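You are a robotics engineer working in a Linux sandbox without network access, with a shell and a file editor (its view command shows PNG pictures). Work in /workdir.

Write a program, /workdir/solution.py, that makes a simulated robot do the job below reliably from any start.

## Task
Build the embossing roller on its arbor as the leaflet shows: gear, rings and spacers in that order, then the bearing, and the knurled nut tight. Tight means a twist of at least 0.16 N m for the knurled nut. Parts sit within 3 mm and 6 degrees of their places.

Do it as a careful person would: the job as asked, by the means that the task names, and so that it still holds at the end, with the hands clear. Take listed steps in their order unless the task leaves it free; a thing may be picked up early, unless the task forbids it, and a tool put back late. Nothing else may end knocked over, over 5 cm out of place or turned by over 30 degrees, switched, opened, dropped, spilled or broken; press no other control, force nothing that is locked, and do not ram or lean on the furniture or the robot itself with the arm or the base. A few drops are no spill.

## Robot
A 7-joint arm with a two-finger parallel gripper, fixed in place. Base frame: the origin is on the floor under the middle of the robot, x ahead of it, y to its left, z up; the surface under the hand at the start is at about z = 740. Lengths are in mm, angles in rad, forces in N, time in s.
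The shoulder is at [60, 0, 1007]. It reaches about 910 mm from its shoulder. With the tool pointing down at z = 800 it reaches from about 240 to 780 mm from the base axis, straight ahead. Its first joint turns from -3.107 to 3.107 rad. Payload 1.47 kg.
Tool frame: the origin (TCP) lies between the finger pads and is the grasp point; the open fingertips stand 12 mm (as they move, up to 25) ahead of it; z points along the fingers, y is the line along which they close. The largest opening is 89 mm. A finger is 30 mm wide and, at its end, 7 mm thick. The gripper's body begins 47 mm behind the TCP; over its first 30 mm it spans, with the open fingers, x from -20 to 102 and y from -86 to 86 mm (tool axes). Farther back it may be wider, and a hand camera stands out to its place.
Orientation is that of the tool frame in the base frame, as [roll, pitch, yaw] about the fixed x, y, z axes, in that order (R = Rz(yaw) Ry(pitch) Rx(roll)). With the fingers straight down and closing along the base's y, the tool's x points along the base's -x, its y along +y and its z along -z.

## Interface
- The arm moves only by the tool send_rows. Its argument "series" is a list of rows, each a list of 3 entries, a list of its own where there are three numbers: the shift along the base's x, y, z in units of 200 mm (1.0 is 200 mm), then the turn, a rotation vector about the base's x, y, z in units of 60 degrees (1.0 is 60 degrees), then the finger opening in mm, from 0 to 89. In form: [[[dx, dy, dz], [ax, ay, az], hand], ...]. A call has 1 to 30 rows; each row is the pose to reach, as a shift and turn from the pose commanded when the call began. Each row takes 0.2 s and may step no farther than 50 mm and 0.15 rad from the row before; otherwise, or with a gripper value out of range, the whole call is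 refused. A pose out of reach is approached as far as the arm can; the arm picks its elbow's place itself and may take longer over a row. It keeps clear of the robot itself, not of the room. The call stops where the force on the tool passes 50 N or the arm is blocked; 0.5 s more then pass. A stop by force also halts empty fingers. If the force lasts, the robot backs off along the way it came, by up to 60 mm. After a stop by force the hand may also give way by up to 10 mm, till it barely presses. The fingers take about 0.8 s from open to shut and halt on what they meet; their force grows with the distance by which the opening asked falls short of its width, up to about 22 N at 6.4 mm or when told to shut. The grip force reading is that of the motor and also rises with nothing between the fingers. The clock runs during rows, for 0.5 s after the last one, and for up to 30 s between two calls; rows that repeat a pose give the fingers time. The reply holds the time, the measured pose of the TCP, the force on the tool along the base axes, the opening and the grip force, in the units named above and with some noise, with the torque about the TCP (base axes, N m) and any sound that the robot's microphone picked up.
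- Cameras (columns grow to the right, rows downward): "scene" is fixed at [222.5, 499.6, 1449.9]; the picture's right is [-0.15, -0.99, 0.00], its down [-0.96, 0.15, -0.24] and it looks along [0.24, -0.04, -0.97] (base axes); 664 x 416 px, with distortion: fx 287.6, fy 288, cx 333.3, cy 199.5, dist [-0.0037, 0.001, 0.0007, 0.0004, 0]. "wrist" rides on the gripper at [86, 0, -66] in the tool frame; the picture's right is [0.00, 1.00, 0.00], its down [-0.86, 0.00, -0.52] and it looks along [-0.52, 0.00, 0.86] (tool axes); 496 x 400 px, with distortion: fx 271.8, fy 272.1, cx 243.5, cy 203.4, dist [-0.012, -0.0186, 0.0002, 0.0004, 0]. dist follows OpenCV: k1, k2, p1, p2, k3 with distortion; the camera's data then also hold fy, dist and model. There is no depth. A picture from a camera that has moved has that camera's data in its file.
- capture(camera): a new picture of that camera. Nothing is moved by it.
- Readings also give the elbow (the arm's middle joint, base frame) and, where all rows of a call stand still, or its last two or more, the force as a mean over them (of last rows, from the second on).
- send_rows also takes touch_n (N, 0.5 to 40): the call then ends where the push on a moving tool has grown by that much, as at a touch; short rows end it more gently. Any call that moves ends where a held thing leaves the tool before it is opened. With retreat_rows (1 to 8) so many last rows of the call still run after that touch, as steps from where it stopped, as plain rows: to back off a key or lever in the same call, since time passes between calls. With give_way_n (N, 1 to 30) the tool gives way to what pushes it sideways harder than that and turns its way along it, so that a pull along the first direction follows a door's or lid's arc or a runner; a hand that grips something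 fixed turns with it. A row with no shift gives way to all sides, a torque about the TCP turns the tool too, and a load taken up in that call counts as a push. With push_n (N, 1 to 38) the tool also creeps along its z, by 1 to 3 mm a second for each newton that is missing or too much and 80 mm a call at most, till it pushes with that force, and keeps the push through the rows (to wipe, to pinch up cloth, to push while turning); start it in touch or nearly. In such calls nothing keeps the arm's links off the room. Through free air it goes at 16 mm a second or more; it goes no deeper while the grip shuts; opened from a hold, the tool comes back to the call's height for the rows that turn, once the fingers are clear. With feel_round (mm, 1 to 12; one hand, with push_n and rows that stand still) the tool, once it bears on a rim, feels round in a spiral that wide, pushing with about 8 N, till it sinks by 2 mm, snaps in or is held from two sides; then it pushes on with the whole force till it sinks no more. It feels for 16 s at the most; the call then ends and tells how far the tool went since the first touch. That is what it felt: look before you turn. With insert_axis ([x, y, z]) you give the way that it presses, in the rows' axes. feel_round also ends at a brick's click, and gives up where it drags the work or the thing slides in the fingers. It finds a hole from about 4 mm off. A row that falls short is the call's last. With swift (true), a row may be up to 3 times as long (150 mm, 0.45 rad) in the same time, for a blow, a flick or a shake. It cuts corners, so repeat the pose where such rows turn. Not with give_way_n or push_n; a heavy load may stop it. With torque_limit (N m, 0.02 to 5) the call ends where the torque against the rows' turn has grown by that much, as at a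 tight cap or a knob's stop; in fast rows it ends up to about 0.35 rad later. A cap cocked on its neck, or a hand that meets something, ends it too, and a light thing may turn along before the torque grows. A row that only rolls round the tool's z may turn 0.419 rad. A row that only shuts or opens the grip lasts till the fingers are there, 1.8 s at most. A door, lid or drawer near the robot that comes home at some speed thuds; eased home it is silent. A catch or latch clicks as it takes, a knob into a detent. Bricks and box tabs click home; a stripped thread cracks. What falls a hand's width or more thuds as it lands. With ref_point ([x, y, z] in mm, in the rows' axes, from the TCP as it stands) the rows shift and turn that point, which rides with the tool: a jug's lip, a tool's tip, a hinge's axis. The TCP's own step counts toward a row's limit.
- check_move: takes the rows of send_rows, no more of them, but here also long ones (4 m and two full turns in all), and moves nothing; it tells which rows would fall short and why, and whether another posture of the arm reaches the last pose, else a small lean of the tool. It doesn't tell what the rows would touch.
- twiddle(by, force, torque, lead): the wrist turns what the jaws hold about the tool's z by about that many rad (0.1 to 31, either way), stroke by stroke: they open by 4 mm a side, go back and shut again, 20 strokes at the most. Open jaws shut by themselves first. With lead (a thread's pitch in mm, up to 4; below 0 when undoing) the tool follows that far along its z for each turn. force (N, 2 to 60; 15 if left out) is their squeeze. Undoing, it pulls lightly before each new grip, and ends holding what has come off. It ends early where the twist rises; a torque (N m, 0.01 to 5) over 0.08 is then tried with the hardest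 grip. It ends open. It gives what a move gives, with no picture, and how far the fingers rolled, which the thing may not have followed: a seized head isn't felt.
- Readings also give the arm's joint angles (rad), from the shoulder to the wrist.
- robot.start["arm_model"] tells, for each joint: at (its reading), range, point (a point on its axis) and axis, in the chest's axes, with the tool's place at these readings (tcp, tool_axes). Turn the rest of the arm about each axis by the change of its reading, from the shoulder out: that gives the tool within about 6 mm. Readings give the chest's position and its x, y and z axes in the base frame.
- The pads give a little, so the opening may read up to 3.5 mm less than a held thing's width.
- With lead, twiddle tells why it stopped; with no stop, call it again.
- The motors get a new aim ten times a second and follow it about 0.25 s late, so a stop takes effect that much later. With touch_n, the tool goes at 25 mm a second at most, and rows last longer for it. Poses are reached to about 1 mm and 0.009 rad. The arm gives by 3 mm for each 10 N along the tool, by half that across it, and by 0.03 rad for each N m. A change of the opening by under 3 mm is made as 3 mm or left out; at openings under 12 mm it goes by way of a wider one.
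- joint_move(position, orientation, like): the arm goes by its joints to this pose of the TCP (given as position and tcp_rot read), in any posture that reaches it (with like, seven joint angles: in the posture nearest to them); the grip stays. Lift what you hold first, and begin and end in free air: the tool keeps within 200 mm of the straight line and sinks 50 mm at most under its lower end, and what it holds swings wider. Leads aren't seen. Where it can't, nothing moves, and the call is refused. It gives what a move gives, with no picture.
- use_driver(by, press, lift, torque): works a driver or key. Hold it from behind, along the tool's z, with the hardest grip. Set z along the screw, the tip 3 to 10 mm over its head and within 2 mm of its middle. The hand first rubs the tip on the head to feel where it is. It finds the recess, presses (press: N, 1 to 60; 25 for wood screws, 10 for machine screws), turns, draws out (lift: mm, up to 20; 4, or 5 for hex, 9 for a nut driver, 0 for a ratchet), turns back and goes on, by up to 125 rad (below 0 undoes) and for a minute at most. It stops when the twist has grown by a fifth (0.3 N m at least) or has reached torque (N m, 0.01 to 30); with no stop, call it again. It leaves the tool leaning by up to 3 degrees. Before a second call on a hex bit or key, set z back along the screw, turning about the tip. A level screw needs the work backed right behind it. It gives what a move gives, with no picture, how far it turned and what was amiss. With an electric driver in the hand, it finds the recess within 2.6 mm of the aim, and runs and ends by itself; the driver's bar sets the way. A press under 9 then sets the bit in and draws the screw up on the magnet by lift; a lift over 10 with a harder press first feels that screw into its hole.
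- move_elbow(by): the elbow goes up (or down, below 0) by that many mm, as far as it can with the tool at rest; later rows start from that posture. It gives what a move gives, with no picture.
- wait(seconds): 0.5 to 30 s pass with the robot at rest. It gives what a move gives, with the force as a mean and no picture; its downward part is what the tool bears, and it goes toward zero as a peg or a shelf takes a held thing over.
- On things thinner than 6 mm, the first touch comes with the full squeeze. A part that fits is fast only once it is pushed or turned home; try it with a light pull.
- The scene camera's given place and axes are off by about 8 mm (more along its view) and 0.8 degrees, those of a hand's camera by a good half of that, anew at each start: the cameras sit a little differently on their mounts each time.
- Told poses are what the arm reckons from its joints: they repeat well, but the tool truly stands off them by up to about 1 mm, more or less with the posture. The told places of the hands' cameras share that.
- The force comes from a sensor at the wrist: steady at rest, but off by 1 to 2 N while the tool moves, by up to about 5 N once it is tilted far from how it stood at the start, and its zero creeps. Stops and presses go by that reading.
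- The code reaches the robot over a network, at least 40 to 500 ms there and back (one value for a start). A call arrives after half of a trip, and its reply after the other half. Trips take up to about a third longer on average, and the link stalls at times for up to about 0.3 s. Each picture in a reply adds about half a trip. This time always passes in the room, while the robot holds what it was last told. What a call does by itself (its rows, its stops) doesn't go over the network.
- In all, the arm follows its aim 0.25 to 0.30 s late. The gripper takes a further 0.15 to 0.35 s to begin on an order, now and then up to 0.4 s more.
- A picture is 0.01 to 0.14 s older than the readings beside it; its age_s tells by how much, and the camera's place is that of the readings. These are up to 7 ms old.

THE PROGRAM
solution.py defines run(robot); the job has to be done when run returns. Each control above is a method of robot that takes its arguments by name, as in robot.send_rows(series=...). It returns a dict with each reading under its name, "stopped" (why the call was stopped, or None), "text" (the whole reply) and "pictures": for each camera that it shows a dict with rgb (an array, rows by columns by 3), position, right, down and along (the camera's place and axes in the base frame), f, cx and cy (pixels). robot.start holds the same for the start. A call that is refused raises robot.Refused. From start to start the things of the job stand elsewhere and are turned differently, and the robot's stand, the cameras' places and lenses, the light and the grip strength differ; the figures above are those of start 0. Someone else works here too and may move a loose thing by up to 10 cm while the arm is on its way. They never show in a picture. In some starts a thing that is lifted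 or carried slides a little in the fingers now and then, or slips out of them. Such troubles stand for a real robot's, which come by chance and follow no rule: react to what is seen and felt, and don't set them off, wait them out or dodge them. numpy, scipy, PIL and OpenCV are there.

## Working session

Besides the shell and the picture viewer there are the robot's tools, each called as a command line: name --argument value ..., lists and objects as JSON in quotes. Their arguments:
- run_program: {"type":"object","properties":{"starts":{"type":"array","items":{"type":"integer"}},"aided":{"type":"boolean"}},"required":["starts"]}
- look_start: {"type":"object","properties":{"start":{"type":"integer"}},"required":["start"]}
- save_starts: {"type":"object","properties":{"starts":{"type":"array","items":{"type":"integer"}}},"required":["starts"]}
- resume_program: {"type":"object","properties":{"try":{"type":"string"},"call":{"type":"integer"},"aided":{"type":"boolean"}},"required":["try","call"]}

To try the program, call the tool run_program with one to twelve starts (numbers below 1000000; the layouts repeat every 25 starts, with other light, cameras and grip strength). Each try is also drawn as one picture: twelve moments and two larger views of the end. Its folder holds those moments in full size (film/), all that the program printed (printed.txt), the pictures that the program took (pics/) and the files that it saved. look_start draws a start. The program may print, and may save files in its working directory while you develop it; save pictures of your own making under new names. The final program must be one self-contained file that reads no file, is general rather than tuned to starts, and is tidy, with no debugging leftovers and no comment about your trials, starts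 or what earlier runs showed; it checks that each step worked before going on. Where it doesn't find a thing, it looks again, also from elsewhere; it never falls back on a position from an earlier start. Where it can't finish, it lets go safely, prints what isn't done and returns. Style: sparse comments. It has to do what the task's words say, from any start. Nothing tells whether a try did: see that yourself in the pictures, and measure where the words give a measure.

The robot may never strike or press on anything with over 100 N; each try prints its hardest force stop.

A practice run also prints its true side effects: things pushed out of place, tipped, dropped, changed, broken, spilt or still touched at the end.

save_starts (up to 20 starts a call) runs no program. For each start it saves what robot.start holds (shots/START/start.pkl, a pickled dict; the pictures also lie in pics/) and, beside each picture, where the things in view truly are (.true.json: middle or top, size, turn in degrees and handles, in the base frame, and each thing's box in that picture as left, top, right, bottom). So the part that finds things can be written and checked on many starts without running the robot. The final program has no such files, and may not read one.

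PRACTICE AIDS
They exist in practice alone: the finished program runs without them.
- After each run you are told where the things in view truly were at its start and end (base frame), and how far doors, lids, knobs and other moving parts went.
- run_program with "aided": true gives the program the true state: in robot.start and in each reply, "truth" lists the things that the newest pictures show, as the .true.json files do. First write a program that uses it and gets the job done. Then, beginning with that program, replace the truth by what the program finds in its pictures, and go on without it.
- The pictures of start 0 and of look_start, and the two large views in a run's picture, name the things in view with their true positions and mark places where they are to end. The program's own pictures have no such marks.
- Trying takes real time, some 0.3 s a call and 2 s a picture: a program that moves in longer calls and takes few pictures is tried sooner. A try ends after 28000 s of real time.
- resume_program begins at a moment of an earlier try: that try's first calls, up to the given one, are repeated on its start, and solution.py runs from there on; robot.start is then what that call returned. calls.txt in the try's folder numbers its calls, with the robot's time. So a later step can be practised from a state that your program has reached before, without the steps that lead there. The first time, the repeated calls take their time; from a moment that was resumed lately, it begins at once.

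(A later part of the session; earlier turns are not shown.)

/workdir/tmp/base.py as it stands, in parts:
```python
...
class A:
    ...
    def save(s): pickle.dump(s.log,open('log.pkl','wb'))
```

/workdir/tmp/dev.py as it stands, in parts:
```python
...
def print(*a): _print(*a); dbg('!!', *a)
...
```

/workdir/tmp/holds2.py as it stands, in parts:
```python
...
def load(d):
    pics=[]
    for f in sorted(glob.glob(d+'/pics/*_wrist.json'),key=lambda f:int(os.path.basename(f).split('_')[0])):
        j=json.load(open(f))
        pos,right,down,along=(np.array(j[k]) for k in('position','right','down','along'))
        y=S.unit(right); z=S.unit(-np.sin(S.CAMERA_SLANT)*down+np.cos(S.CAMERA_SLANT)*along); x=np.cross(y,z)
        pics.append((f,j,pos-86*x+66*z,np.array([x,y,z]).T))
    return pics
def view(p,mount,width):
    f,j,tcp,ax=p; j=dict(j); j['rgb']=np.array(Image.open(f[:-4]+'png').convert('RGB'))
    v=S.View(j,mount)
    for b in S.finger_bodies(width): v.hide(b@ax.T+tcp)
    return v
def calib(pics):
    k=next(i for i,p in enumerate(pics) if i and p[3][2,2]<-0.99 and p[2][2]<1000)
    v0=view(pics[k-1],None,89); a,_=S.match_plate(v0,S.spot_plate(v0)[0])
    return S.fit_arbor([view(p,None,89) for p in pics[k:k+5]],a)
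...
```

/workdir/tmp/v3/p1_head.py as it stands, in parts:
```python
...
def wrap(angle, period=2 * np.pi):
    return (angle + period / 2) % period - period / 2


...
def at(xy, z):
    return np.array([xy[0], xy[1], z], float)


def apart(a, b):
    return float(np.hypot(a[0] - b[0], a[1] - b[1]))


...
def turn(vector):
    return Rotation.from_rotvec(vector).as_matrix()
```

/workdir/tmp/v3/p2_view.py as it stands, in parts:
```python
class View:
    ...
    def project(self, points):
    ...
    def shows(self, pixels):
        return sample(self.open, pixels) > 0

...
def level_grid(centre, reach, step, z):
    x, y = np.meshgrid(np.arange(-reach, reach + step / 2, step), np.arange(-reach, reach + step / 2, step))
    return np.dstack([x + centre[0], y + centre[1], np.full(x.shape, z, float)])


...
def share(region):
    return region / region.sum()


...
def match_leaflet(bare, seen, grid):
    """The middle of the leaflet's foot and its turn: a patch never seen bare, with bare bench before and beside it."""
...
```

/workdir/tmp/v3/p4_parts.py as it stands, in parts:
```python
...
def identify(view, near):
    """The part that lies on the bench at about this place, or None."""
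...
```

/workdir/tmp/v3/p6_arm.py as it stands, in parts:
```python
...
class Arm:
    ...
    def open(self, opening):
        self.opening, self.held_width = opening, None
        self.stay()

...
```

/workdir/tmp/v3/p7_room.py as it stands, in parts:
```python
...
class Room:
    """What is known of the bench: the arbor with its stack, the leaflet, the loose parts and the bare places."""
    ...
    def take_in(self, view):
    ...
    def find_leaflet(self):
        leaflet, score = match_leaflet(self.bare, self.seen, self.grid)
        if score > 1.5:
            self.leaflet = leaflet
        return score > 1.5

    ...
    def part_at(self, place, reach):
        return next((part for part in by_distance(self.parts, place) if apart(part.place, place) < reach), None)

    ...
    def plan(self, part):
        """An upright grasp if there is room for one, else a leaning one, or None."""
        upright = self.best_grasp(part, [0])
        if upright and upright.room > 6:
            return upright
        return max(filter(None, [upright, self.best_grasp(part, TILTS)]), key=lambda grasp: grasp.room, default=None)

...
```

run_program --starts '[300,302,304,305,308,310,312,314,317,319,320,323]'

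```text
start 300: the program ran to its end; ended at 425 s after 226 calls; force stops 0; side effects: none; picture: runs/018_start300/film.png
truly, at the start (base frame, mm): drive gear middle [503.0, 169.0, 746.0], turned 95.0 degrees; brass dot ring middle [45.0, 440.0, 747.0], turned -132.0 degrees; black spacer middle [415.0, 250.0, 744.0], turned 131.0 degrees; steel quilting ring middle [497.0, 491.0, 747.0], turned -142.0 degrees; red spacer middle [217.0, 426.0, 744.0], turned 76.0 degrees; blued wave ring middle [22.0, 589.0, 747.0], turned 164.0 degrees; red spacer middle [534.0, 401.0, 744.0], turned 145.0 degrees; steel quilting ring middle [357.0, 579.0, 747.0], turned -4.0 degrees; black spacer middle [156.0, 521.0, 744.0], turned 145.0 degrees; brass dot ring middle [401.0, 387.0, 747.0], turned -55.0 degrees; ball bearing middle [341.0, 320.0, 745.0], turned 119.0 degrees; knurled nut middle [206.0, 563.0, 747.0], turned 39.0 degrees
truly, at the end (base frame, mm): drive gear middle [325.0, 467.0, 786.0], turned 135.0 degrees; brass dot ring middle [45.0, 440.0, 747.0], turned -132.0 degrees; black spacer middle [415.0, 250.0, 744.0], turned 131.0 degrees; steel quilting ring middle [497.0, 491.0, 747.0], turned -142.0 degrees; red spacer middle [325.0, 467.0, 833.0], turned 76.0 degrees; blued wave ring middle [22.0, 589.0, 747.0], turned 164.0 degrees; red spacer middle [534.0, 401.0, 744.0], turned 145.0 degrees; steel quilting ring middle [325.0, 467.0, 822.0], turned 76.0 degrees; brass dot ring middle [325.0, 467.0, 799.0], turned -45.0 degrees; ball bearing middle [341.0, 320.0, 745.0], turned 119.0 degrees; knurled nut middle [206.0, 563.0, 747.0], turned 39.0 degrees
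blued wave ring: it was not found lying free within reach
blued wave ring: it was not found lying free within reach
blued wave ring: it was not found lying free within reach
blued wave ring: it was not found lying free within reach
Stopped, as a part did not get onto its seat. Not fitted: blued wave ring, red spacer, steel quilting ring, black spacer, brass dot ring, ball bearing, knurled nut.

start 302: the program ran to its end; ended at 651 s after 284 calls; force stops 0; side effects: none; picture: runs/018_start302/film.png
truly, at the start (base frame, mm): drive gear middle [571.0, 240.0, 746.0], turned 83.0 degrees; brass dot ring middle [378.0, 480.0, 747.0], turned -95.0 degrees; black spacer middle [425.0, 171.0, 744.0], turned -165.0 degrees; steel quilting ring middle [325.0, 214.0, 747.0], turned -131.0 degrees; red spacer middle [582.0, 452.0, 744.0], turned -7.0 degrees; blued wave ring middle [563.0, 629.0, 747.0], turned 42.0 degrees; red spacer middle [582.0, 137.0, 744.0], turned 12.0 degrees; steel quilting ring middle [463.0, 484.0, 747.0], turned 85.0 degrees; black spacer middle [355.0, 310.0, 744.0], turned -64.0 degrees; brass dot ring middle [483.0, -37.0, 747.0], turned -170.0 degrees; ball bearing middle [291.0, 395.0, 745.0], turned 179.0 degrees; knurled nut middle [673.0, 230.0, 747.0], turned -69.0 degrees
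truly, at the end (base frame, mm): drive gear middle [460.0, 350.0, 786.0], turned 90.0 degrees; brass dot ring middle [460.0, 350.0, 799.0], turned -90.0 degrees; black spacer middle [459.0, 350.0, 879.0], turned -150.0 degrees; steel quilting ring middle [459.0, 350.0, 868.0], turned -150.0 degrees; red spacer middle [460.0, 350.0, 833.0], turned -29.0 degrees; blued wave ring middle [460.0, 350.0, 845.0], turned 30.0 degrees; red spacer middle [460.0, 350.0, 856.0], turned 30.0 degrees; steel quilting ring middle [460.0, 350.0, 822.0], turned 90.0 degrees; black spacer middle [460.0, 350.0, 810.0], turned -90.0 degrees; brass dot ring middle [460.0, 350.0, 891.0], turned -150.0 degrees; ball bearing middle [460.0, 351.0, 903.0], turned 160.0 degrees; knurled nut middle [460.0, 350.0, 916.0], turned -41.0 degrees; leaflet middle [771.0, 533.0, 873.0], turned -81.0 degrees
The roller is built and its nut is tight.

start 304: the program ran to its end; ended at 591 s after 308 calls; force stops 0; side effects: none; picture: runs/018_start304/film.png
truly, at the start (base frame, mm): drive gear middle [483.0, -115.0, 746.0], turned -94.0 degrees; brass dot ring middle [556.0, 266.0, 747.0], turned -17.0 degrees; black spacer middle [323.0, 310.0, 744.0], turned -76.0 degrees; steel quilting ring middle [537.0, 134.0, 747.0], turned -108.0 degrees; red spacer middle [395.0, 381.0, 744.0], turned 70.0 degrees; blued wave ring middle [531.0, 686.0, 747.0], turned 21.0 degrees; red spacer middle [265.0, 196.0, 744.0], turned -121.0 degrees; steel quilting ring middle [523.0, 385.0, 747.0], turned -134.0 degrees; black spacer middle [415.0, 525.0, 744.0], turned 54.0 degrees; brass dot ring middle [394.0, 16.0, 747.0], turned -163.0 degrees; ball bearing middle [347.0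, 545.0, 745.0], turned 108.0 degrees; knurled nut middle [278.0, 33.0, 747.0], turned 81.0 degrees
truly, at the end (base frame, mm): drive gear middle [460.0, 250.0, 786.0], turned -30.0 degrees; brass dot ring middle [460.0, 250.0, 799.0], turned -30.0 degrees; steel quilting ring middle [460.0, 250.0, 822.0], turned -90.0 degrees; blued wave ring middle [460.0, 250.0, 845.0], turned -30.0 degrees; steel quilting ring middle [460.0, 250.0, 868.0], turned -149.0 degrees; brass dot ring middle [460.0, 250.0, 891.0], turned -150.0 degrees; ball bearing middle [460.0, 251.0, 903.0], turned 77.0 degrees; knurled nut middle [460.0, 250.0, 916.0], turned 111.0 degrees; leaflet middle [796.0, 440.0, 873.0], turned -94.0 degrees
red spacer: it has slid in the fingers
The roller is built and its nut is tight.

start 305: the program ran to its end; ended at 609 s after 308 calls; force stops 0; side effects: none; picture: runs/018_start305/film.png
truly, at the start (base frame, mm): drive gear middle [632.0, 13.0, 746.0], turned 103.0 degrees; brass dot ring middle [348.0, 462.0, 747.0], turned 43.0 degrees; black spacer middle [378.0, 376.0, 744.0], turned -141.0 degrees; steel quilting ring middle [348.0, -36.0, 747.0], turned 126.0 degrees; red spacer middle [356.0, 257.0, 744.0], turned -171.0 degrees; blued wave ring middle [515.0, 491.0, 747.0], turned -164.0 degrees; red spacer middle [482.0, 96.0, 744.0], turned 10.0 degrees; steel quilting ring middle [509.0, 397.0, 747.0], turned 54.0 degrees; black spacer middle [479.0, 619.0, 744.0], turned 91.0 degrees; brass dot ring middle [231.0, 199.0, 747.0], turned 20.0 degrees; ball bearing middle [608.0, 222.0, 745.0], turned -135.0 degrees; knurled nut middle [439.0, 194.0, 747.0], turned -3.0 degrees
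truly, at the end (base frame, mm): drive gear middle [460.0, 300.0, 786.0], turned 149.0 degrees; brass dot ring middle [460.0, 300.0, 799.0], turned 30.0 degrees; steel quilting ring middle [460.0, 300.0, 868.0], turned 149.0 degrees; blued wave ring middle [460.0, 300.0, 845.0], turned -150.0 degrees; steel quilting ring middle [460.0, 300.0, 822.0], turned -30.0 degrees; brass dot ring middle [460.0, 300.0, 891.0], turned 30.0 degrees; ball bearing middle [460.0, 301.0, 903.0], turned -115.0 degrees; knurled nut middle [460.0, 300.0, 916.0], turned 104.0 degrees; leaflet middle [777.0, 519.0, 873.0], turned -88.0 degrees
steel quilting ring: it slipped out of the fingers
black spacer: it has slid in the fingers
The roller is built and its nut is tight.

start 308: the program ran to its end; ended at 643 s after 312 calls; force stops 0; side effects: none; picture: runs/018_start308/film.png
truly, at the start (base frame, mm): drive gear middle [462.0, 436.0, 746.0], turned 32.0 degrees; brass dot ring middle [556.0, 549.0, 747.0], turned 82.0 degrees; black spacer middle [518.0, 129.0, 744.0], turned -88.0 degrees; steel quilting ring middle [506.0, 225.0, 747.0], turned 44.0 degrees; red spacer middle [491.0, 708.0, 744.0], turned 101.0 degrees; blued wave ring middle [421.0, 584.0, 747.0], turned 47.0 degrees; red spacer middle [385.0, 46.0, 744.0], turned 9.0 degrees; steel quilting ring middle [659.0, 499.0, 747.0], turned 60.0 degrees; black spacer middle [674.0, 335.0, 744.0], turned 76.0 degrees; brass dot ring middle [661.0, 198.0, 747.0], turned 70.0 degrees; ball bearing middle [386.0, 357.0, 745.0], turned -43.0 degrees; knurled nut middle [605.0, -67.0, 747.0], turned -24.0 degrees
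truly, at the end (base frame, mm): drive gear middle [560.0, 350.0, 786.0], turned 30.0 degrees; brass dot ring middle [560.0, 351.0, 891.0], turned 90.0 degrees; black spacer middle [560.0, 350.0, 879.0], turned -91.0 degrees; steel quilting ring middle [560.0, 350.0, 822.0], turned 30.0 degrees; red spacer middle [560.0, 350.0, 856.0], turned 90.0 degrees; blued wave ring middle [560.0, 350.0, 845.0], turned 30.0 degrees; red spacer middle [560.0, 350.0, 833.0], turned 30.0 degrees; steel quilting ring middle [560.0, 350.0, 868.0], turned 30.0 degrees; black spacer middle [560.0, 350.0, 810.0], turned 90.0 degrees; brass dot ring middle [560.0, 350.0, 799.0], turned 90.0 degrees; ball bearing middle [560.0, 350.0, 903.0], turned -56.0 degrees; knurled nut middle [560.0, 350.0, 916.0], turned 17.0 degrees; leaflet middle [862.0, 561.0, 873.0], turned -79.0 degrees
The roller is built and its nut is tight.

start 310: the program ran to its end; ended at 758 s after 331 calls; force stops 0; side effects: none; picture: runs/018_start310/film.png
truly, at the start (base frame, mm): drive gear middle [584.0, 0.0, 746.0], turned -57.0 degrees; brass dot ring middle [536.0, 633.0, 747.0], turned -69.0 degrees; black spacer middle [341.0, 261.0, 744.0], turned 125.0 degrees; steel quilting ring middle [440.0, -4.0, 747.0], turned 46.0 degrees; red spacer middle [421.0, 536.0, 744.0], turned -179.0 degrees; blued wave ring middle [524.0, 490.0, 747.0], turned -52.0 degrees; red spacer middle [676.0, 148.0, 744.0], turned 23.0 degrees; steel quilting ring middle [614.0, 321.0, 747.0], turned 67.0 degrees; black spacer middle [398.0, 438.0, 744.0], turned -14.0 degrees; brass dot ring middle [351.0, 162.0, 747.0], turned -82.0 degrees; ball bearing middle [490.0, 147.0, 745.0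], turned 25.0 degrees; knurled nut middle [585.0, 166.0, 747.0], turned 80.0 degrees
truly, at the end (base frame, mm): drive gear middle [510.0, 300.0, 786.0], turned -30.0 degrees; brass dot ring middle [510.0, 300.0, 891.0], turned -90.0 degrees; steel quilting ring middle [510.0, 300.0, 868.0], turned 93.0 degrees; blued wave ring middle [510.0, 300.0, 845.0], turned -89.0 degrees; steel quilting ring middle [510.0, 301.0, 822.0], turned 90.0 degrees; brass dot ring middle [510.0, 301.0, 799.0], turned -90.0 degrees; ball bearing middle [510.0, 300.0, 903.0], turned 39.0 degrees; knurled nut middle [510.0, 300.0, 916.0], turned 103.0 degrees; leaflet middle [803.0, 468.0, 873.0], turned -90.0 degrees
black spacer: it slipped out of the fingers
The roller is built and its nut is tight.

start 312: the program ran to its end; ended at 705 s after 312 calls; force stops 0; side effects: none; picture: runs/018_start312/film.png
truly, at the start (base frame, mm): drive gear middle [443.0, 201.0, 746.0], turned 162.0 degrees; brass dot ring middle [344.0, 722.0, 747.0], turned 152.0 degrees; black spacer middle [548.0, 92.0, 744.0], turned -97.0 degrees; steel quilting ring middle [512.0, 305.0, 747.0], turned -145.0 degrees; red spacer middle [275.0, 616.0, 744.0], turned 123.0 degrees; blued wave ring middle [442.0, 603.0, 747.0], turned 108.0 degrees; red spacer middle [289.0, 388.0, 744.0], turned -77.0 degrees; steel quilting ring middle [355.0, 299.0, 747.0], turned -136.0 degrees; black spacer middle [547.0, 472.0, 744.0], turned -6.0 degrees; brass dot ring middle [316.0, 528.0, 747.0], turned -144.0 degrees; ball bearing middle [570.0, 673.0, 745.0], turned -54.0 degrees; knurled nut middle [691.0, 292.0, 747.0], turned -134.0 degrees
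truly, at the end (base frame, mm): drive gear middle [460.0, 400.0, 786.0], turned 150.0 degrees; brass dot ring middle [460.0, 400.0, 891.0], turned 150.0 degrees; steel quilting ring middle [460.0, 400.0, 822.0], turned 151.0 degrees; blued wave ring middle [460.0, 400.0, 845.0], turned 90.0 degrees; steel quilting ring middle [459.0, 400.0, 868.0], turned -150.0 degrees; brass dot ring middle [460.0, 400.0, 799.0], turned -150.0 degrees; ball bearing middle [459.0, 400.0, 903.0], turned -62.0 degrees; knurled nut middle [460.0, 400.0, 916.0], turned -108.0 degrees; leaflet middle [752.0, 651.0, 873.0], turned -99.0 degrees
The roller is built and its nut is tight.

start 314: the program ran to its end; ended at 636 s after 277 calls; force stops 0; side effects: none; picture: runs/018_start314/film.png
truly, at the start (base frame, mm): drive gear middle [559.0, 55.0, 746.0], turned -3.0 degrees; brass dot ring middle [236.0, 376.0, 747.0], turned -131.0 degrees; black spacer middle [375.0, 315.0, 744.0], turned 127.0 degrees; steel quilting ring middle [509.0, 179.0, 747.0], turned -72.0 degrees; red spacer middle [284.0, 295.0, 744.0], turned -124.0 degrees; blued wave ring middle [335.0, 413.0, 747.0], turned 42.0 degrees; red spacer middle [592.0, 331.0, 744.0], turned -173.0 degrees; steel quilting ring middle [245.0, 701.0, 747.0], turned 142.0 degrees; black spacer middle [373.0, 497.0, 744.0], turned 87.0 degrees; brass dot ring middle [443.0, 443.0, 747.0], turned -62.0 degrees; ball bearing middle [559.0, 246.0, 745.0], turned -12.0 degrees; knurled nut middle [338.0, 236.0, 747.0], turned -68.0 degrees
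truly, at the end (base frame, mm): drive gear middle [467.0, 325.0, 786.0], turned 15.0 degrees; brass dot ring middle [467.0, 325.0, 891.0], turned -165.0 degrees; black spacer middle [467.0, 325.0, 810.0], turned -45.0 degrees; steel quilting ring middle [467.0, 325.0, 822.0], turned -45.0 degrees; red spacer middle [467.0, 325.0, 856.0], turned -166.0 degrees; blued wave ring middle [467.0, 325.0, 845.0], turned 14.0 degrees; red spacer middle [467.0, 325.0, 833.0], turned -165.0 degrees; steel quilting ring middle [466.0, 325.0, 868.0], turned 136.0 degrees; black spacer middle [467.0, 325.0, 879.0], turned 76.0 degrees; brass dot ring middle [466.0, 325.0, 799.0], turned -105.0 degrees; ball bearing middle [467.0, 326.0, 903.0], turned 0.0 degrees; knurled nut middle [467.0, 325.0, 916.0], turned -85.0 degrees; leaflet middle [502.0, 712.0, 873.0], turned -40.0 degrees
The roller is built and its nut is tight.

start 317: the program ran to its end; ended at 754 s after 328 calls; force stops 0; side effects: none; picture: runs/018_start317/film.png
truly, at the start (base frame, mm): drive gear middle [575.0, 320.0, 746.0], turned 42.0 degrees; brass dot ring middle [543.0, 701.0, 747.0], turned -80.0 degrees; black spacer middle [455.0, 577.0, 744.0], turned -50.0 degrees; steel quilting ring middle [469.0, 50.0, 747.0], turned 131.0 degrees; red spacer middle [296.0, 430.0, 744.0], turned -172.0 degrees; blued wave ring middle [349.0, 644.0, 747.0], turned 139.0 degrees; red spacer middle [487.0, 320.0, 744.0], turned -45.0 degrees; steel quilting ring middle [553.0, 445.0, 747.0], turned -108.0 degrees; black spacer middle [353.0, 770.0, 744.0], turned 72.0 degrees; brass dot ring middle [434.0, 187.0, 747.0], turned -59.0 degrees; ball bearing middle [322.0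, 324.0, 745.0], turned 170.0 degrees; knurled nut middle [368.0, 419.0, 747.0], turned 96.0 degrees
truly, at the end (base frame, mm): drive gear middle [460.0, 450.0, 786.0], turned 30.0 degrees; brass dot ring middle [460.0, 450.0, 891.0], turned -90.0 degrees; steel quilting ring middle [460.0, 450.0, 868.0], turned 149.0 degrees; blued wave ring middle [460.0, 450.0, 845.0], turned 149.0 degrees; steel quilting ring middle [460.0, 450.0, 822.0], turned -30.0 degrees; brass dot ring middle [460.0, 450.0, 799.0], turned -30.0 degrees; ball bearing middle [460.0, 450.0, 903.0], turned 167.0 degrees; knurled nut middle [460.0, 450.0, 916.0], turned 86.0 degrees; leaflet middle [781.0, 612.0, 873.0], turned -98.0 degrees
drive gear: it has slid in the fingers
red spacer: it slipped out of the fingers
The roller is built and its nut is tight.

start 319: the program ran to its end; ended at 808 s after 367 calls; force stops 0; side effects: none; picture: runs/018_start319/film.png
truly, at the start (base frame, mm): drive gear middle [636.0, 171.0, 746.0], turned 41.0 degrees; brass dot ring middle [639.0, 620.0, 747.0], turned -145.0 degrees; black spacer middle [634.0, 280.0, 744.0], turned 56.0 degrees; steel quilting ring middle [539.0, -31.0, 747.0], turned -22.0 degrees; red spacer middle [343.0, 509.0, 744.0], turned 87.0 degrees; blued wave ring middle [461.0, 495.0, 747.0], turned -9.0 degrees; red spacer middle [610.0, 406.0, 744.0], turned -149.0 degrees; steel quilting ring middle [415.0, 230.0, 747.0], turned 122.0 degrees; black spacer middle [387.0, 349.0, 744.0], turned 56.0 degrees; brass dot ring middle [352.0, 74.0, 747.0], turned 60.0 degrees; ball bearing middle [445.0, 736.0, 745.0], turned 153.0 degrees; knurled nut middle [701.0, 370.0, 747.0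], turned 88.0 degrees
truly, at the end (base frame, mm): drive gear middle [510.0, 350.0, 786.0], turned 30.0 degrees; brass dot ring middle [510.0, 350.0, 799.0], turned -150.0 degrees; steel quilting ring middle [510.0, 350.0, 822.0], turned 30.0 degrees; blued wave ring middle [510.0, 350.0, 845.0], turned -30.0 degrees; steel quilting ring middle [510.0, 350.0, 868.0], turned 151.0 degrees; brass dot ring middle [510.0, 351.0, 891.0], turned 90.0 degrees; ball bearing middle [510.0, 351.0, 903.0], turned 119.0 degrees; knurled nut middle [510.0, 350.0, 916.0], turned 97.0 degrees; leaflet middle [858.0, 505.0, 873.0], turned -89.0 degrees
drive gear: it slipped out of the fingers
red spacer: it slipped out of the fingers
red spacer: it slipped out of the fingers
knurled nut: it slipped out of the fingers
The roller is built and its nut is tight.

start 320: the program ran to its end; ended at 783 s after 346 calls; force stops 0; side effects: none; picture: runs/018_start320/film.png
truly, at the start (base frame, mm): drive gear middle [500.0, 207.0, 746.0], turned 81.0 degrees; brass dot ring middle [68.0, 610.0, 747.0], turned 149.0 degrees; black spacer middle [251.0, 474.0, 744.0], turned 154.0 degrees; steel quilting ring middle [534.0, 449.0, 747.0], turned -160.0 degrees; red spacer middle [387.0, 346.0, 744.0], turned -120.0 degrees; blued wave ring middle [173.0, 725.0, 747.0], turned 169.0 degrees; red spacer middle [646.0, 349.0, 744.0], turned 7.0 degrees; steel quilting ring middle [387.0, 608.0, 747.0], turned 49.0 degrees; black spacer middle [5.0, 675.0, 744.0], turned 117.0 degrees; brass dot ring middle [526.0, 311.0, 747.0], turned -155.0 degrees; ball bearing middle [138.0, 522.0, 745.0], turned -112.0 degrees; knurled nut middle [280.0, 369.0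, 747.0], turned 69.0 degrees
truly, at the end (base frame, mm): drive gear middle [325.0, 537.0, 786.0], turned 135.0 degrees; brass dot ring middle [325.0, 537.0, 799.0], turned 135.0 degrees; steel quilting ring middle [325.0, 537.0, 868.0], turned -164.0 degrees; blued wave ring middle [325.0, 537.0, 845.0], turned 136.0 degrees; steel quilting ring middle [325.0, 538.0, 822.0], turned 15.0 degrees; brass dot ring middle [325.0, 537.0, 891.0], turned -104.0 degrees; ball bearing middle [326.0, 537.0, 903.0], turned -130.0 degrees; knurled nut middle [325.0, 537.0, 916.0], turned 93.0 degrees; leaflet middle [425.0, 850.0, 873.0], turned -40.0 degrees
blued wave ring: it slipped out of the fingers
brass dot ring: it has slid in the fingers
knurled nut: it slipped out of the fingers
The roller is built and its nut is tight.

start 323: the program ran to its end; ended at 711 s after 381 calls; force stops 0; side effects: none; picture: runs/018_start323/film.png
truly, at the start (base frame, mm): drive gear middle [437.0, 442.0, 746.0], turned -13.0 degrees; brass dot ring middle [578.0, 456.0, 747.0], turned 163.0 degrees; black spacer middle [482.0, 227.0, 744.0], turned -170.0 degrees; steel quilting ring middle [624.0, 197.0, 747.0], turned -101.0 degrees; red spacer middle [589.0, 543.0, 744.0], turned -13.0 degrees; blued wave ring middle [686.0, 598.0, 747.0], turned -10.0 degrees; red spacer middle [690.0, 291.0, 744.0], turned 22.0 degrees; steel quilting ring middle [524.0, 681.0, 747.0], turned 23.0 degrees; black spacer middle [676.0, 506.0, 744.0], turned 39.0 degrees; brass dot ring middle [582.0, 61.0, 747.0], turned 168.0 degrees; ball bearing middle [463.0, 295.0, 745.0], turned -59.0 degrees; knurled nut middle [423.0, 78.0, 747.0], turned -128.0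 degrees
truly, at the end (base frame, mm): drive gear middle [560.0, 300.0, 786.0], turned -32.0 degrees; brass dot ring middle [560.0, 300.0, 799.0], turned 150.0 degrees; steel quilting ring middle [560.0, 300.0, 822.0], turned -30.0 degrees; blued wave ring middle [560.0, 300.0, 845.0], turned -30.0 degrees; steel quilting ring middle [560.0, 300.0, 868.0], turned -30.0 degrees; black spacer middle [560.0, 300.0, 879.0], turned 29.0 degrees; brass dot ring middle [560.0, 300.0, 891.0], turned -152.0 degrees; ball bearing middle [560.0, 301.0, 903.0], turned -65.0 degrees; knurled nut middle [560.0, 300.0, 916.0], turned -109.0 degrees; leaflet middle [854.0, 497.0, 873.0], turned -87.0 degrees
blued wave ring: it slipped out of the fingers
ball bearing: it has slid in the fingers
The roller is built and its nut is tight.
```

View /workdir/runs/018_start300/film.png

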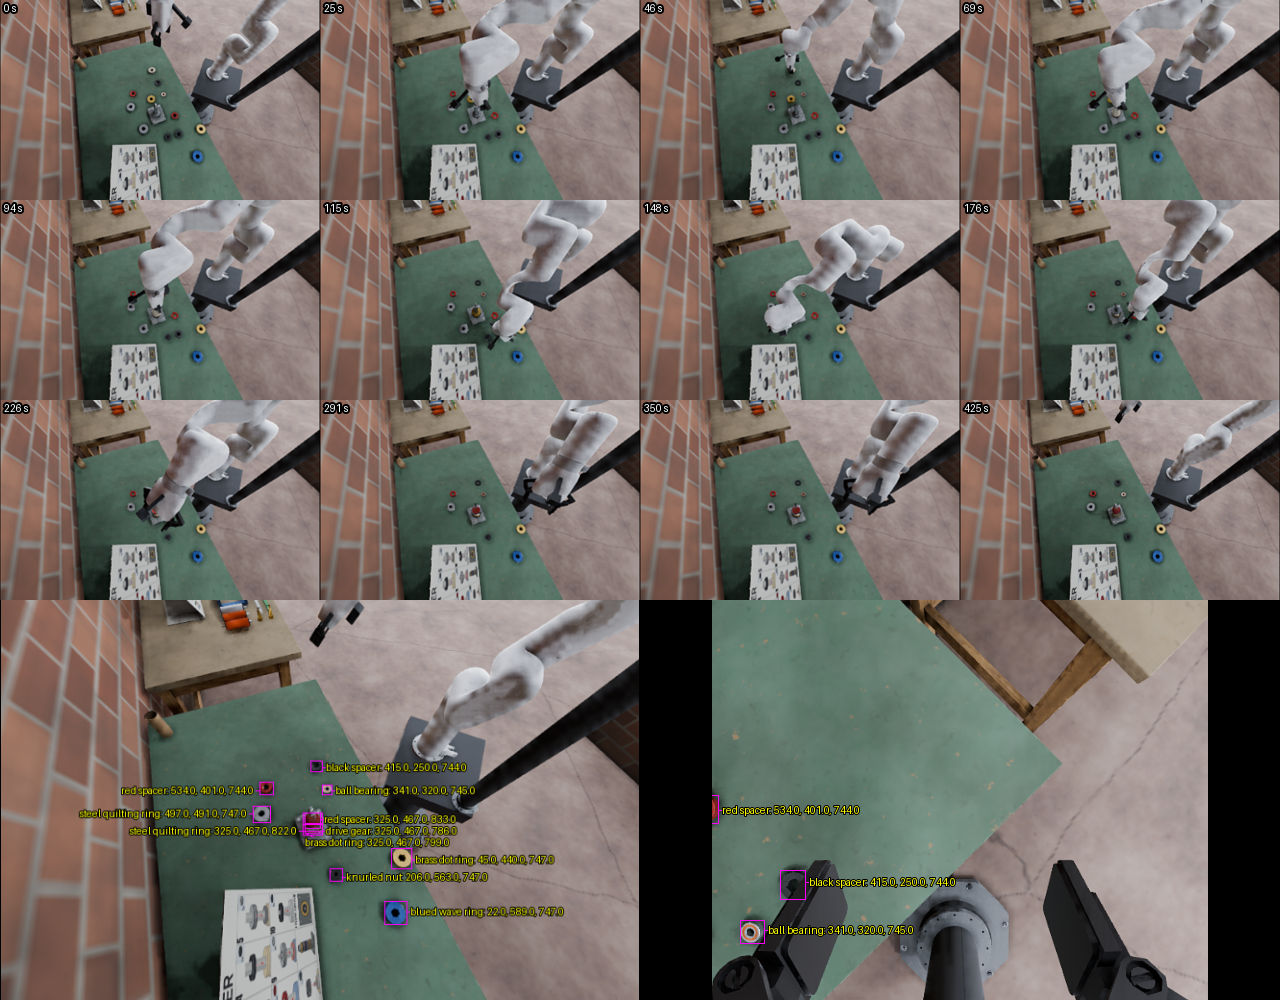

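```bash
cd /workdir && cat > tmp/replay.py <<'E'
import sys
sys.path.insert(0,'/workdir/tmp')
from holds2 import *
np.set_printoptions(precision=2,suppress=True,linewidth=200)
pics=load('/workdir/runs/'+sys.argv[1]); arbor,mount,q=calib(pics); print(arbor,mount,q)
T=np.array(sys.argv[2].split(','),float); kind=getattr(S,sys.argv[3])
room=S.Room(arbor); last=None
for i,p in enumerate(pics):
    if i<2: continue
    if S.apart(p[2],arbor)<8 and i>7 and p[2][2]<1000: continue
    v=view(p,mount,89); room.take_in(v)
    px=v.project(S.at(T,754)[None])
    if v.shows(px)[0]:
        k=room.part_at(T,20); idn=S.identify(v,T)
        ok=room.find_leaflet()
        msg=(idn and (idn.kind.name,round(idn.sharpness,2)), k and k.kind.name, ok, room.leaflet)
        print(i,os.path.basename(p[0])[:3],px[0].round(),*msg)
k=room.part_at(T,20); print(k and room.plan(k))
pickle.dump(room,open('/workdir/tmp/room.pkl','wb'))
E
python tmp/replay.py 018_start300 22,589 BLUE | cut -c1-200 | head -40
```

```text
[325.25 465.58   2.35] [ 4.67  0.16 -4.99  0.01  0.    0.  ] 0.7854077253218884
3 009 [168. 332.] None None True [145.25 801.58   5.27]
8 024 [ 29. 234.] ('blued wave ring', np.float64(0.52)) blued wave ring True [145.25 801.58   5.27]
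9 026 [185. 242.] ('blued wave ring', np.float64(0.64)) blued wave ring True [145.25 801.58   5.27]
14 057 [187. 360.] None blued wave ring True [145.25 801.58   5.27]
16 062 [184. 360.] None blued wave ring True [145.25 801.58   5.27]
21 091 [ 92. 112.] ('blued wave ring', np.float64(0.87)) blued wave ring True [145.25 801.58   5.27]
25 114 [394. 293.] None blued wave ring True [241.25 615.58   0.52]
34 165 [ 29. 235.] ('blued wave ring', np.float64(0.51)) blued wave ring True [241.25 615.58   0.52]
35 168 [184. 241.] ('blued wave ring', np.float64(0.64)) blued wave ring True [241.25 615.58   0.52]
38 175 [ 76. 274.] None blued wave ring True [241.25 615.58   0.52]
39 177 [188. 124.] ('blued wave ring', np.float64(0.62)) blued wave ring True [241.25 615.58   0.52]
40 179 [195. 241.] ('blued wave ring', np.float64(0.65)) blued wave ring True [241.25 615.58   0.52]
41 182 [320. 246.] ('blued wave ring', np.float64(0.63)) blued wave ring True [151.25 801.58   5.27]
45 192 [ 27. 234.] ('blued wave ring', np.float64(0.52)) blued wave ring True [151.25 801.58   5.27]
46 194 [185. 241.] ('blued wave ring', np.float64(0.64)) blued wave ring True [151.25 801.58   5.27]
49 201 [ 76. 274.] None blued wave ring True [151.25 801.58   5.27]
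50 204 [188. 125.] ('blued wave ring', np.float64(0.62)) blued wave ring True [151.25 801.58   5.27]
51 206 [195. 241.] ('blued wave ring', np.float64(0.64)) blued wave ring True [151.25 801.58   5.27]
52 208 [321. 246.] ('blued wave ring', np.float64(0.63)) blued wave ring True [151.25 801.58   5.27]
56 218 [ 28. 235.] ('blued wave ring', np.float64(0.52)) blued wave ring True [151.25 801.58   5.27]
57 221 [183. 242.] ('blued wave ring', np.float64(0.64)) blued wave ring True [151.25 801.58   5.27]
60 227 [ 78. 274.] None blued wave ring True [145.25 801.58   5.31]
61 230 [187. 124.] ('blued wave ring', np.float64(0.62)) blued wave ring True [145.25 801.58   5.31]
62 232 [195. 241.] ('blued wave ring', np.float64(0.64)) blued wave ring True [145.25 801.58   5.31]
63 234 [321. 246.] ('blued wave ring', np.float64(0.63)) blued wave ring True [145.25 801.58   5.31]
67 244 [ 29. 233.] ('blued wave ring', np.float64(0.52)) blued wave ring True [145.25 801.58   5.31]
68 246 [185. 241.] ('blued wave ring', np.float64(0.64)) blued wave ring True [151.25 801.58   5.27]
71 253 [ 76. 275.] None blued wave ring True [151.25 801.58   5.27]
72 255 [188. 124.] ('blued wave ring', np.float64(0.62)) blued wave ring True [151.25 801.58   5.27]
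73 257 [195. 241.] ('blued wave ring', np.float64(0.64)) blued wave ring True [151.25 801.58   5.27]
74 259 [322. 246.] ('blued wave ring', np.float64(0.63)) blued wave ring True [151.25 801.58   5.27]
Grasp(grip=(array([ 22.32, 588.62, 764.11]), np.float64(1.6347266956978357), 0), near=(array([ 22.32, 588.62, 802.11]), np.float64(1.6347266956978357), 0), hover=(array([ 22.32, 588.62, 966.  ]), np.f
```

```bash
cd /workdir && cat > tmp/replay2.py <<'E'
import sys
sys.path.insert(0,'/workdir/tmp')
from holds2 import *
np.set_printoptions(precision=2,suppress=True,linewidth=200)
def draw(room,lf):
    im=np.zeros(room.seen.shape+(3,),np.uint8); im[room.seen]=(120,120,120); im[room.bare]=(40,140,60)
    im=cv2.resize(im,None,fx=2,fy=2,interpolation=cv2.INTER_NEAREST)
    R=S.turn(lf[2]*S.UP)
    c=np.array([[-210,0,0],[210,0,0],[210,193,0],[-210,193,0]])@R.T+S.at(lf,0)
    cv2.polylines(im,[((c[:,:2]-room.grid[0,0,:2])/3).astype(np.int32)],True,(255,255,0),1)
    return im[::-1]
if __name__=='__main__':
    pics=load('/workdir/runs/'+sys.argv[1]); arbor,mount,q=calib(pics)
    room=S.Room(arbor); ims=[]
    for i,p in enumerate(pics[:max(map(int,sys.argv[2:]))+1]):
        if i<2 or (S.apart(p[2],arbor)<8 and i>7 and p[2][2]<1000): continue
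        room.take_in(view(p,mount,89))
        if str(i) in sys.argv[2:]:
            lf,sc=S.match_leaflet(room.bare,room.seen,room.grid); print(i,lf,sc); ims.append(draw(room,lf))
    Image.fromarray(np.hstack(ims)).save('/workdir/tmp/map.png')
E
python tmp/replay2.py 018_start300 10 25; grep -h -A8 '"leaflet"' shots/0/pics/*scene.true.json | tr -d ' \n' | cut -c1-300
```

```text
10 [145.25 801.58   5.27] 1.9223334789276123
25 [241.25 615.58   0.52] 1.9539591073989868
```

View /workdir/tmp/map.png

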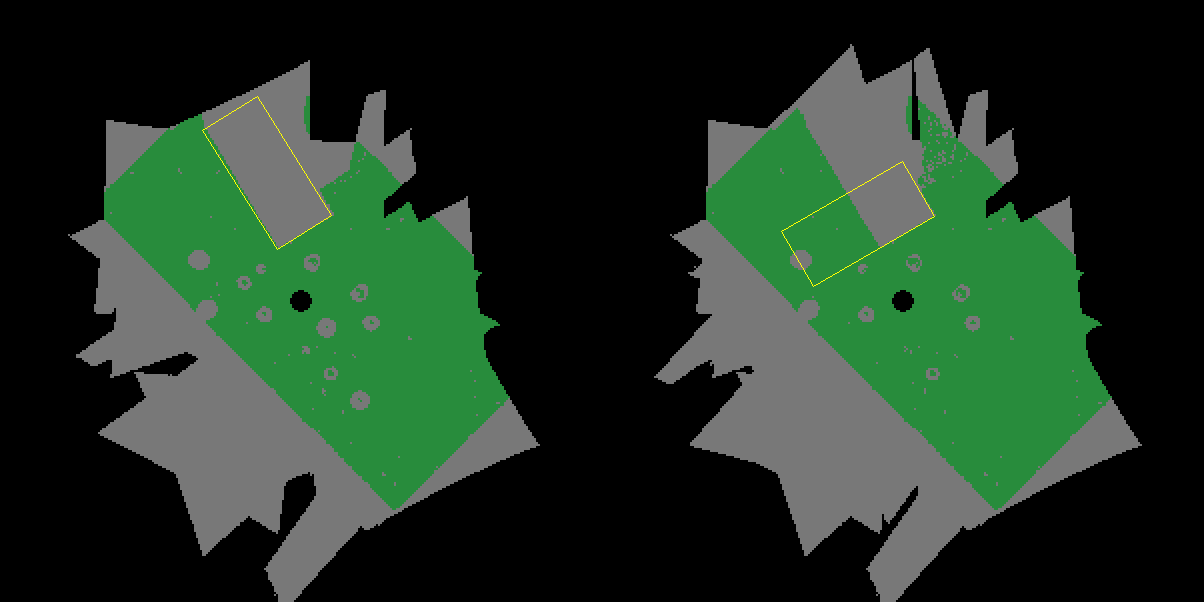

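```bash
cd /workdir && ls shots | tr '\n' ' '; ls shots/0 shots/0/pics; cat > tmp/maps.py <<'E'
import sys
sys.path.insert(0,'/workdir/tmp')
from holds2 import *
from multiprocessing import Pool
def one(d):
    pics=load(d); arbor,mount,q=calib(pics)
    room=S.Room(arbor); out=[]
    k=next(i for i,p in enumerate(pics) if i and p[3][2,2]<-0.99 and p[2][2]<1000)
    S.find_parts=lambda v:[]
    for i,p in enumerate(pics):
        if i<k or (S.apart(p[2],arbor)<8 and i>k+4 and p[2][2]<1000): continue
        room.take_in(view(p,mount,89))
        if i>=k+7: out.append((np.packbits(room.seen),np.packbits(room.bare)))
    n=len(out); keep=sorted(set([0,1,n//4,n//2,n-1]))
    return d[-12:],int(d.split('start')[1])%25,arbor,[out[i] for i in keep]
if __name__=='__main__':
    with Pool(2) as P: R=P.map(one,sorted(sum([glob.glob('/workdir/runs/'+a) for a in sys.argv[1:]],[])))
    pickle.dump(R,open('/workdir/tmp/maps.pkl','wb')); print(len(R))
E
time python tmp/maps.py '013_*' '015_*' '017_*' '018_*'; python - <<'E'
import glob,json
for s in range(25):
    r=None
    for f in glob.glob(f'/workdir/shots/{s}/pics/*.true.json'):
        j=json.load(open(f)); j=j if isinstance(j,list) else j.get('things',j)
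        for t in j:
            if t['name']=='leaflet': r=t
    print(s,r and {k:r[k] for k in r if k not in('box','name')})
E
```

```text
0 1 10 11 12 13 14 15 16 17 18 19 2 20 21 22 23 24 3 4 5 6 7 8 9 shots/0:
pics
start.pkl

shots/0/pics:
000_scene.json
000_scene.png
000_scene.true.json
000_wrist.json
000_wrist.png
000_wrist.true.json
48
0 None
1 None
2 None
3 None
4 None
5 None
6 None
7 None
8 None
9 None
10 None
11 None
12 None
13 None
14 None
15 None
16 None
17 None
18 None
19 None
20 None
21 None
22 None
23 None
24 None
real	0m39.426s
user	1m7.068s
sys	0m4.398s
```

```bash
cd /workdir && cat > tmp/lfeval.py <<'E'
import sys
sys.path.insert(0,'/workdir/tmp')
from holds2 import *
from replay2 import draw
from multiprocessing import Pool
cv2.setNumThreads(1)
R=pickle.load(open('/workdir/tmp/maps.pkl','rb'))
patch=S.level_grid((0,0),45*6,6,0)
A=np.radians(np.arange(0,360,4))
def kern(angle,K,F):
    axes=S.turn(angle*S.UP)
    along,depth=np.abs(patch@axes[:,0])-210,patch@axes[:,1]
    foot=(along<0)&(depth>0)&(depth<150)
    under=(along<0)&(depth>0)&(depth<100)&((along>-30)|(depth<30))
    before=(along<0)&(depth<0)&(depth>-30); beside=(along>0)&(along<30)&(depth>0)&(depth<60)
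    return (S.share(before)+S.share(beside)-K*S.share(under)-F*S.share(foot)).astype(np.float32)
def scores(arb,m,Ks,u):
    room=S.Room(arb); n=room.seen.size
    room.seen,room.bare=(np.unpackbits(a)[:n].reshape(room.seen.shape).astype(bool) for a in m)
    im=(room.bare+u*~room.seen).astype(np.float32)
    sc=np.array([cv2.matchTemplate(im,k,cv2.TM_CCORR) for k in Ks])
    return room,sc,room.grid[45:-45,45:-45,:2]
def best(sc,g,mask=None):
    s=sc if mask is None else np.where(mask,sc,-9); a,r,c=np.unravel_index(s.argmax(),s.shape); return np.array([*g[r,c],A[a]]),s[a,r,c]
def ev(par):
    K,F,u=par; Ks=[kern(a,K,F) for a in A]; rows=[]
    for name,lay,arb,maps in R:
        for i in (0,len(maps)//2,len(maps)-1):
            room,sc,g=scores(arb,maps[i],Ks,u); t=TRUE[lay]
            near=(np.linalg.norm(g-t[:2],axis=-1)<60)[None]&(np.abs(S.wrap(A-t[2]))<0.3)[:,None,None]
            wide=(np.linalg.norm(g-t[:2],axis=-1)<250)[None]&(np.abs(S.wrap(A-t[2]))<0.4)[:,None,None]
            p,s=best(sc,g,near); pw,sw=best(sc,g,wide); q,w=best(sc,g,~wide)
            rows.append((name,i,s,w,S.apart(pw,t),abs(S.wrap(pw[2]-t[2]))))
    return par,rows
Ks=[kern(a,1,2) for a in A]; P={}; ims={}
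for name,lay,arb,maps in R:
    room,sc,g=scores(arb,maps[-1],Ks,0.15); p,s=best(sc,g); P.setdefault(lay,[]).append(p); ims[lay]=draw(room,p)
TRUE={k:np.median(v,0) for k,v in P.items()}
if __name__=='__main__':
    print(len(TRUE),'spread',max(np.ptp(np.array(v),axis=0)[:2].max() for v in P.values()))
    t=[cv2.resize(ims[k],(230,230),interpolation=cv2.INTER_AREA) for k in sorted(ims)]; t+=[t[0]*0]*(-len(t)%7)
    Image.fromarray(np.vstack([np.hstack(t[i:i+7]) for i in range(0,len(t),7)])).save('/workdir/tmp/map.png')
    with Pool(2) as Q:
        for par,rows in Q.map(ev,eval(sys.argv[1])):
            a=np.array([r[2:] for r in rows]); m=a[:,0]-a[:,1]
            print(par,'right',np.percentile(a[:,0],[0,3,10,50]).round(2),'wrong',np.percentile(a[:,1],[50,90,97,100]).round(2),'margin',np.sort(m)[:5].round(2),'err',np.percentile(a[:,2],[50,90,100]).round(0),a[:,3].max().round(2),[rows[i][:2] for i in np.argsort(m)[:2]])
E
time python tmp/lfeval.py '[(1,0,0.5),(1,2,0.15),(1,2,0.3),(1,1,0.25),(1,4,0.1),(2,0,0.25)]'
```

```text
25 spread 7.102626939697302
(1, 0, 0.5) right [1.4  1.44 1.45 1.58] wrong [1.32 1.43 1.46 1.49] margin [-0.05 -0.   -0.    0.01  0.01] err [ 3.  9. 25.] 0.14 [('/013_start12', 2), ('018_start300', 2)]
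(1, 2, 0.15) right [1.18 1.21 1.36 1.52] wrong [1.05 1.13 1.16 1.28] margin [0.17 0.18 0.21 0.22 0.22] err [ 2.  6. 16.] 0.07 [('017_start201', 2), ('017_start201', 0)]
(1, 2, 0.3) right [1.18 1.26 1.3  1.52] wrong [1.05 1.15 1.18 1.35] margin [0.15 0.15 0.17 0.18 0.2 ] err [ 2.  6. 16.] 0.07 [('017_start201', 0), ('017_start201', 2)]
(1, 1, 0.25) right [1.24 1.28 1.39 1.53] wrong [1.11 1.2  1.28 1.34] margin [0.18 0.18 0.22 0.23 0.24] err [ 3.  6. 16.] 0.07 [('017_start201', 0), ('017_start201', 2)]
(1, 4, 0.1) right [1.12 1.16 1.33 1.48] wrong [1.   1.06 1.14 1.23] margin [0.13 0.14 0.16 0.19 0.21] err [ 1.  7. 16.] 0.07 [('017_start201', 0), ('017_start201', 2)]
(2, 0, 0.25) right [1.18 1.21 1.36 1.52] wrong [1.07 1.16 1.23 1.31] margin [0.14 0.14 0.17 0.2  0.2 ] err [ 1.  7. 16.] 0.07 [('017_start201', 0), ('017_start201', 2)]
real	0m49.343s
user	1m32.824s
sys	0m0.538s
```

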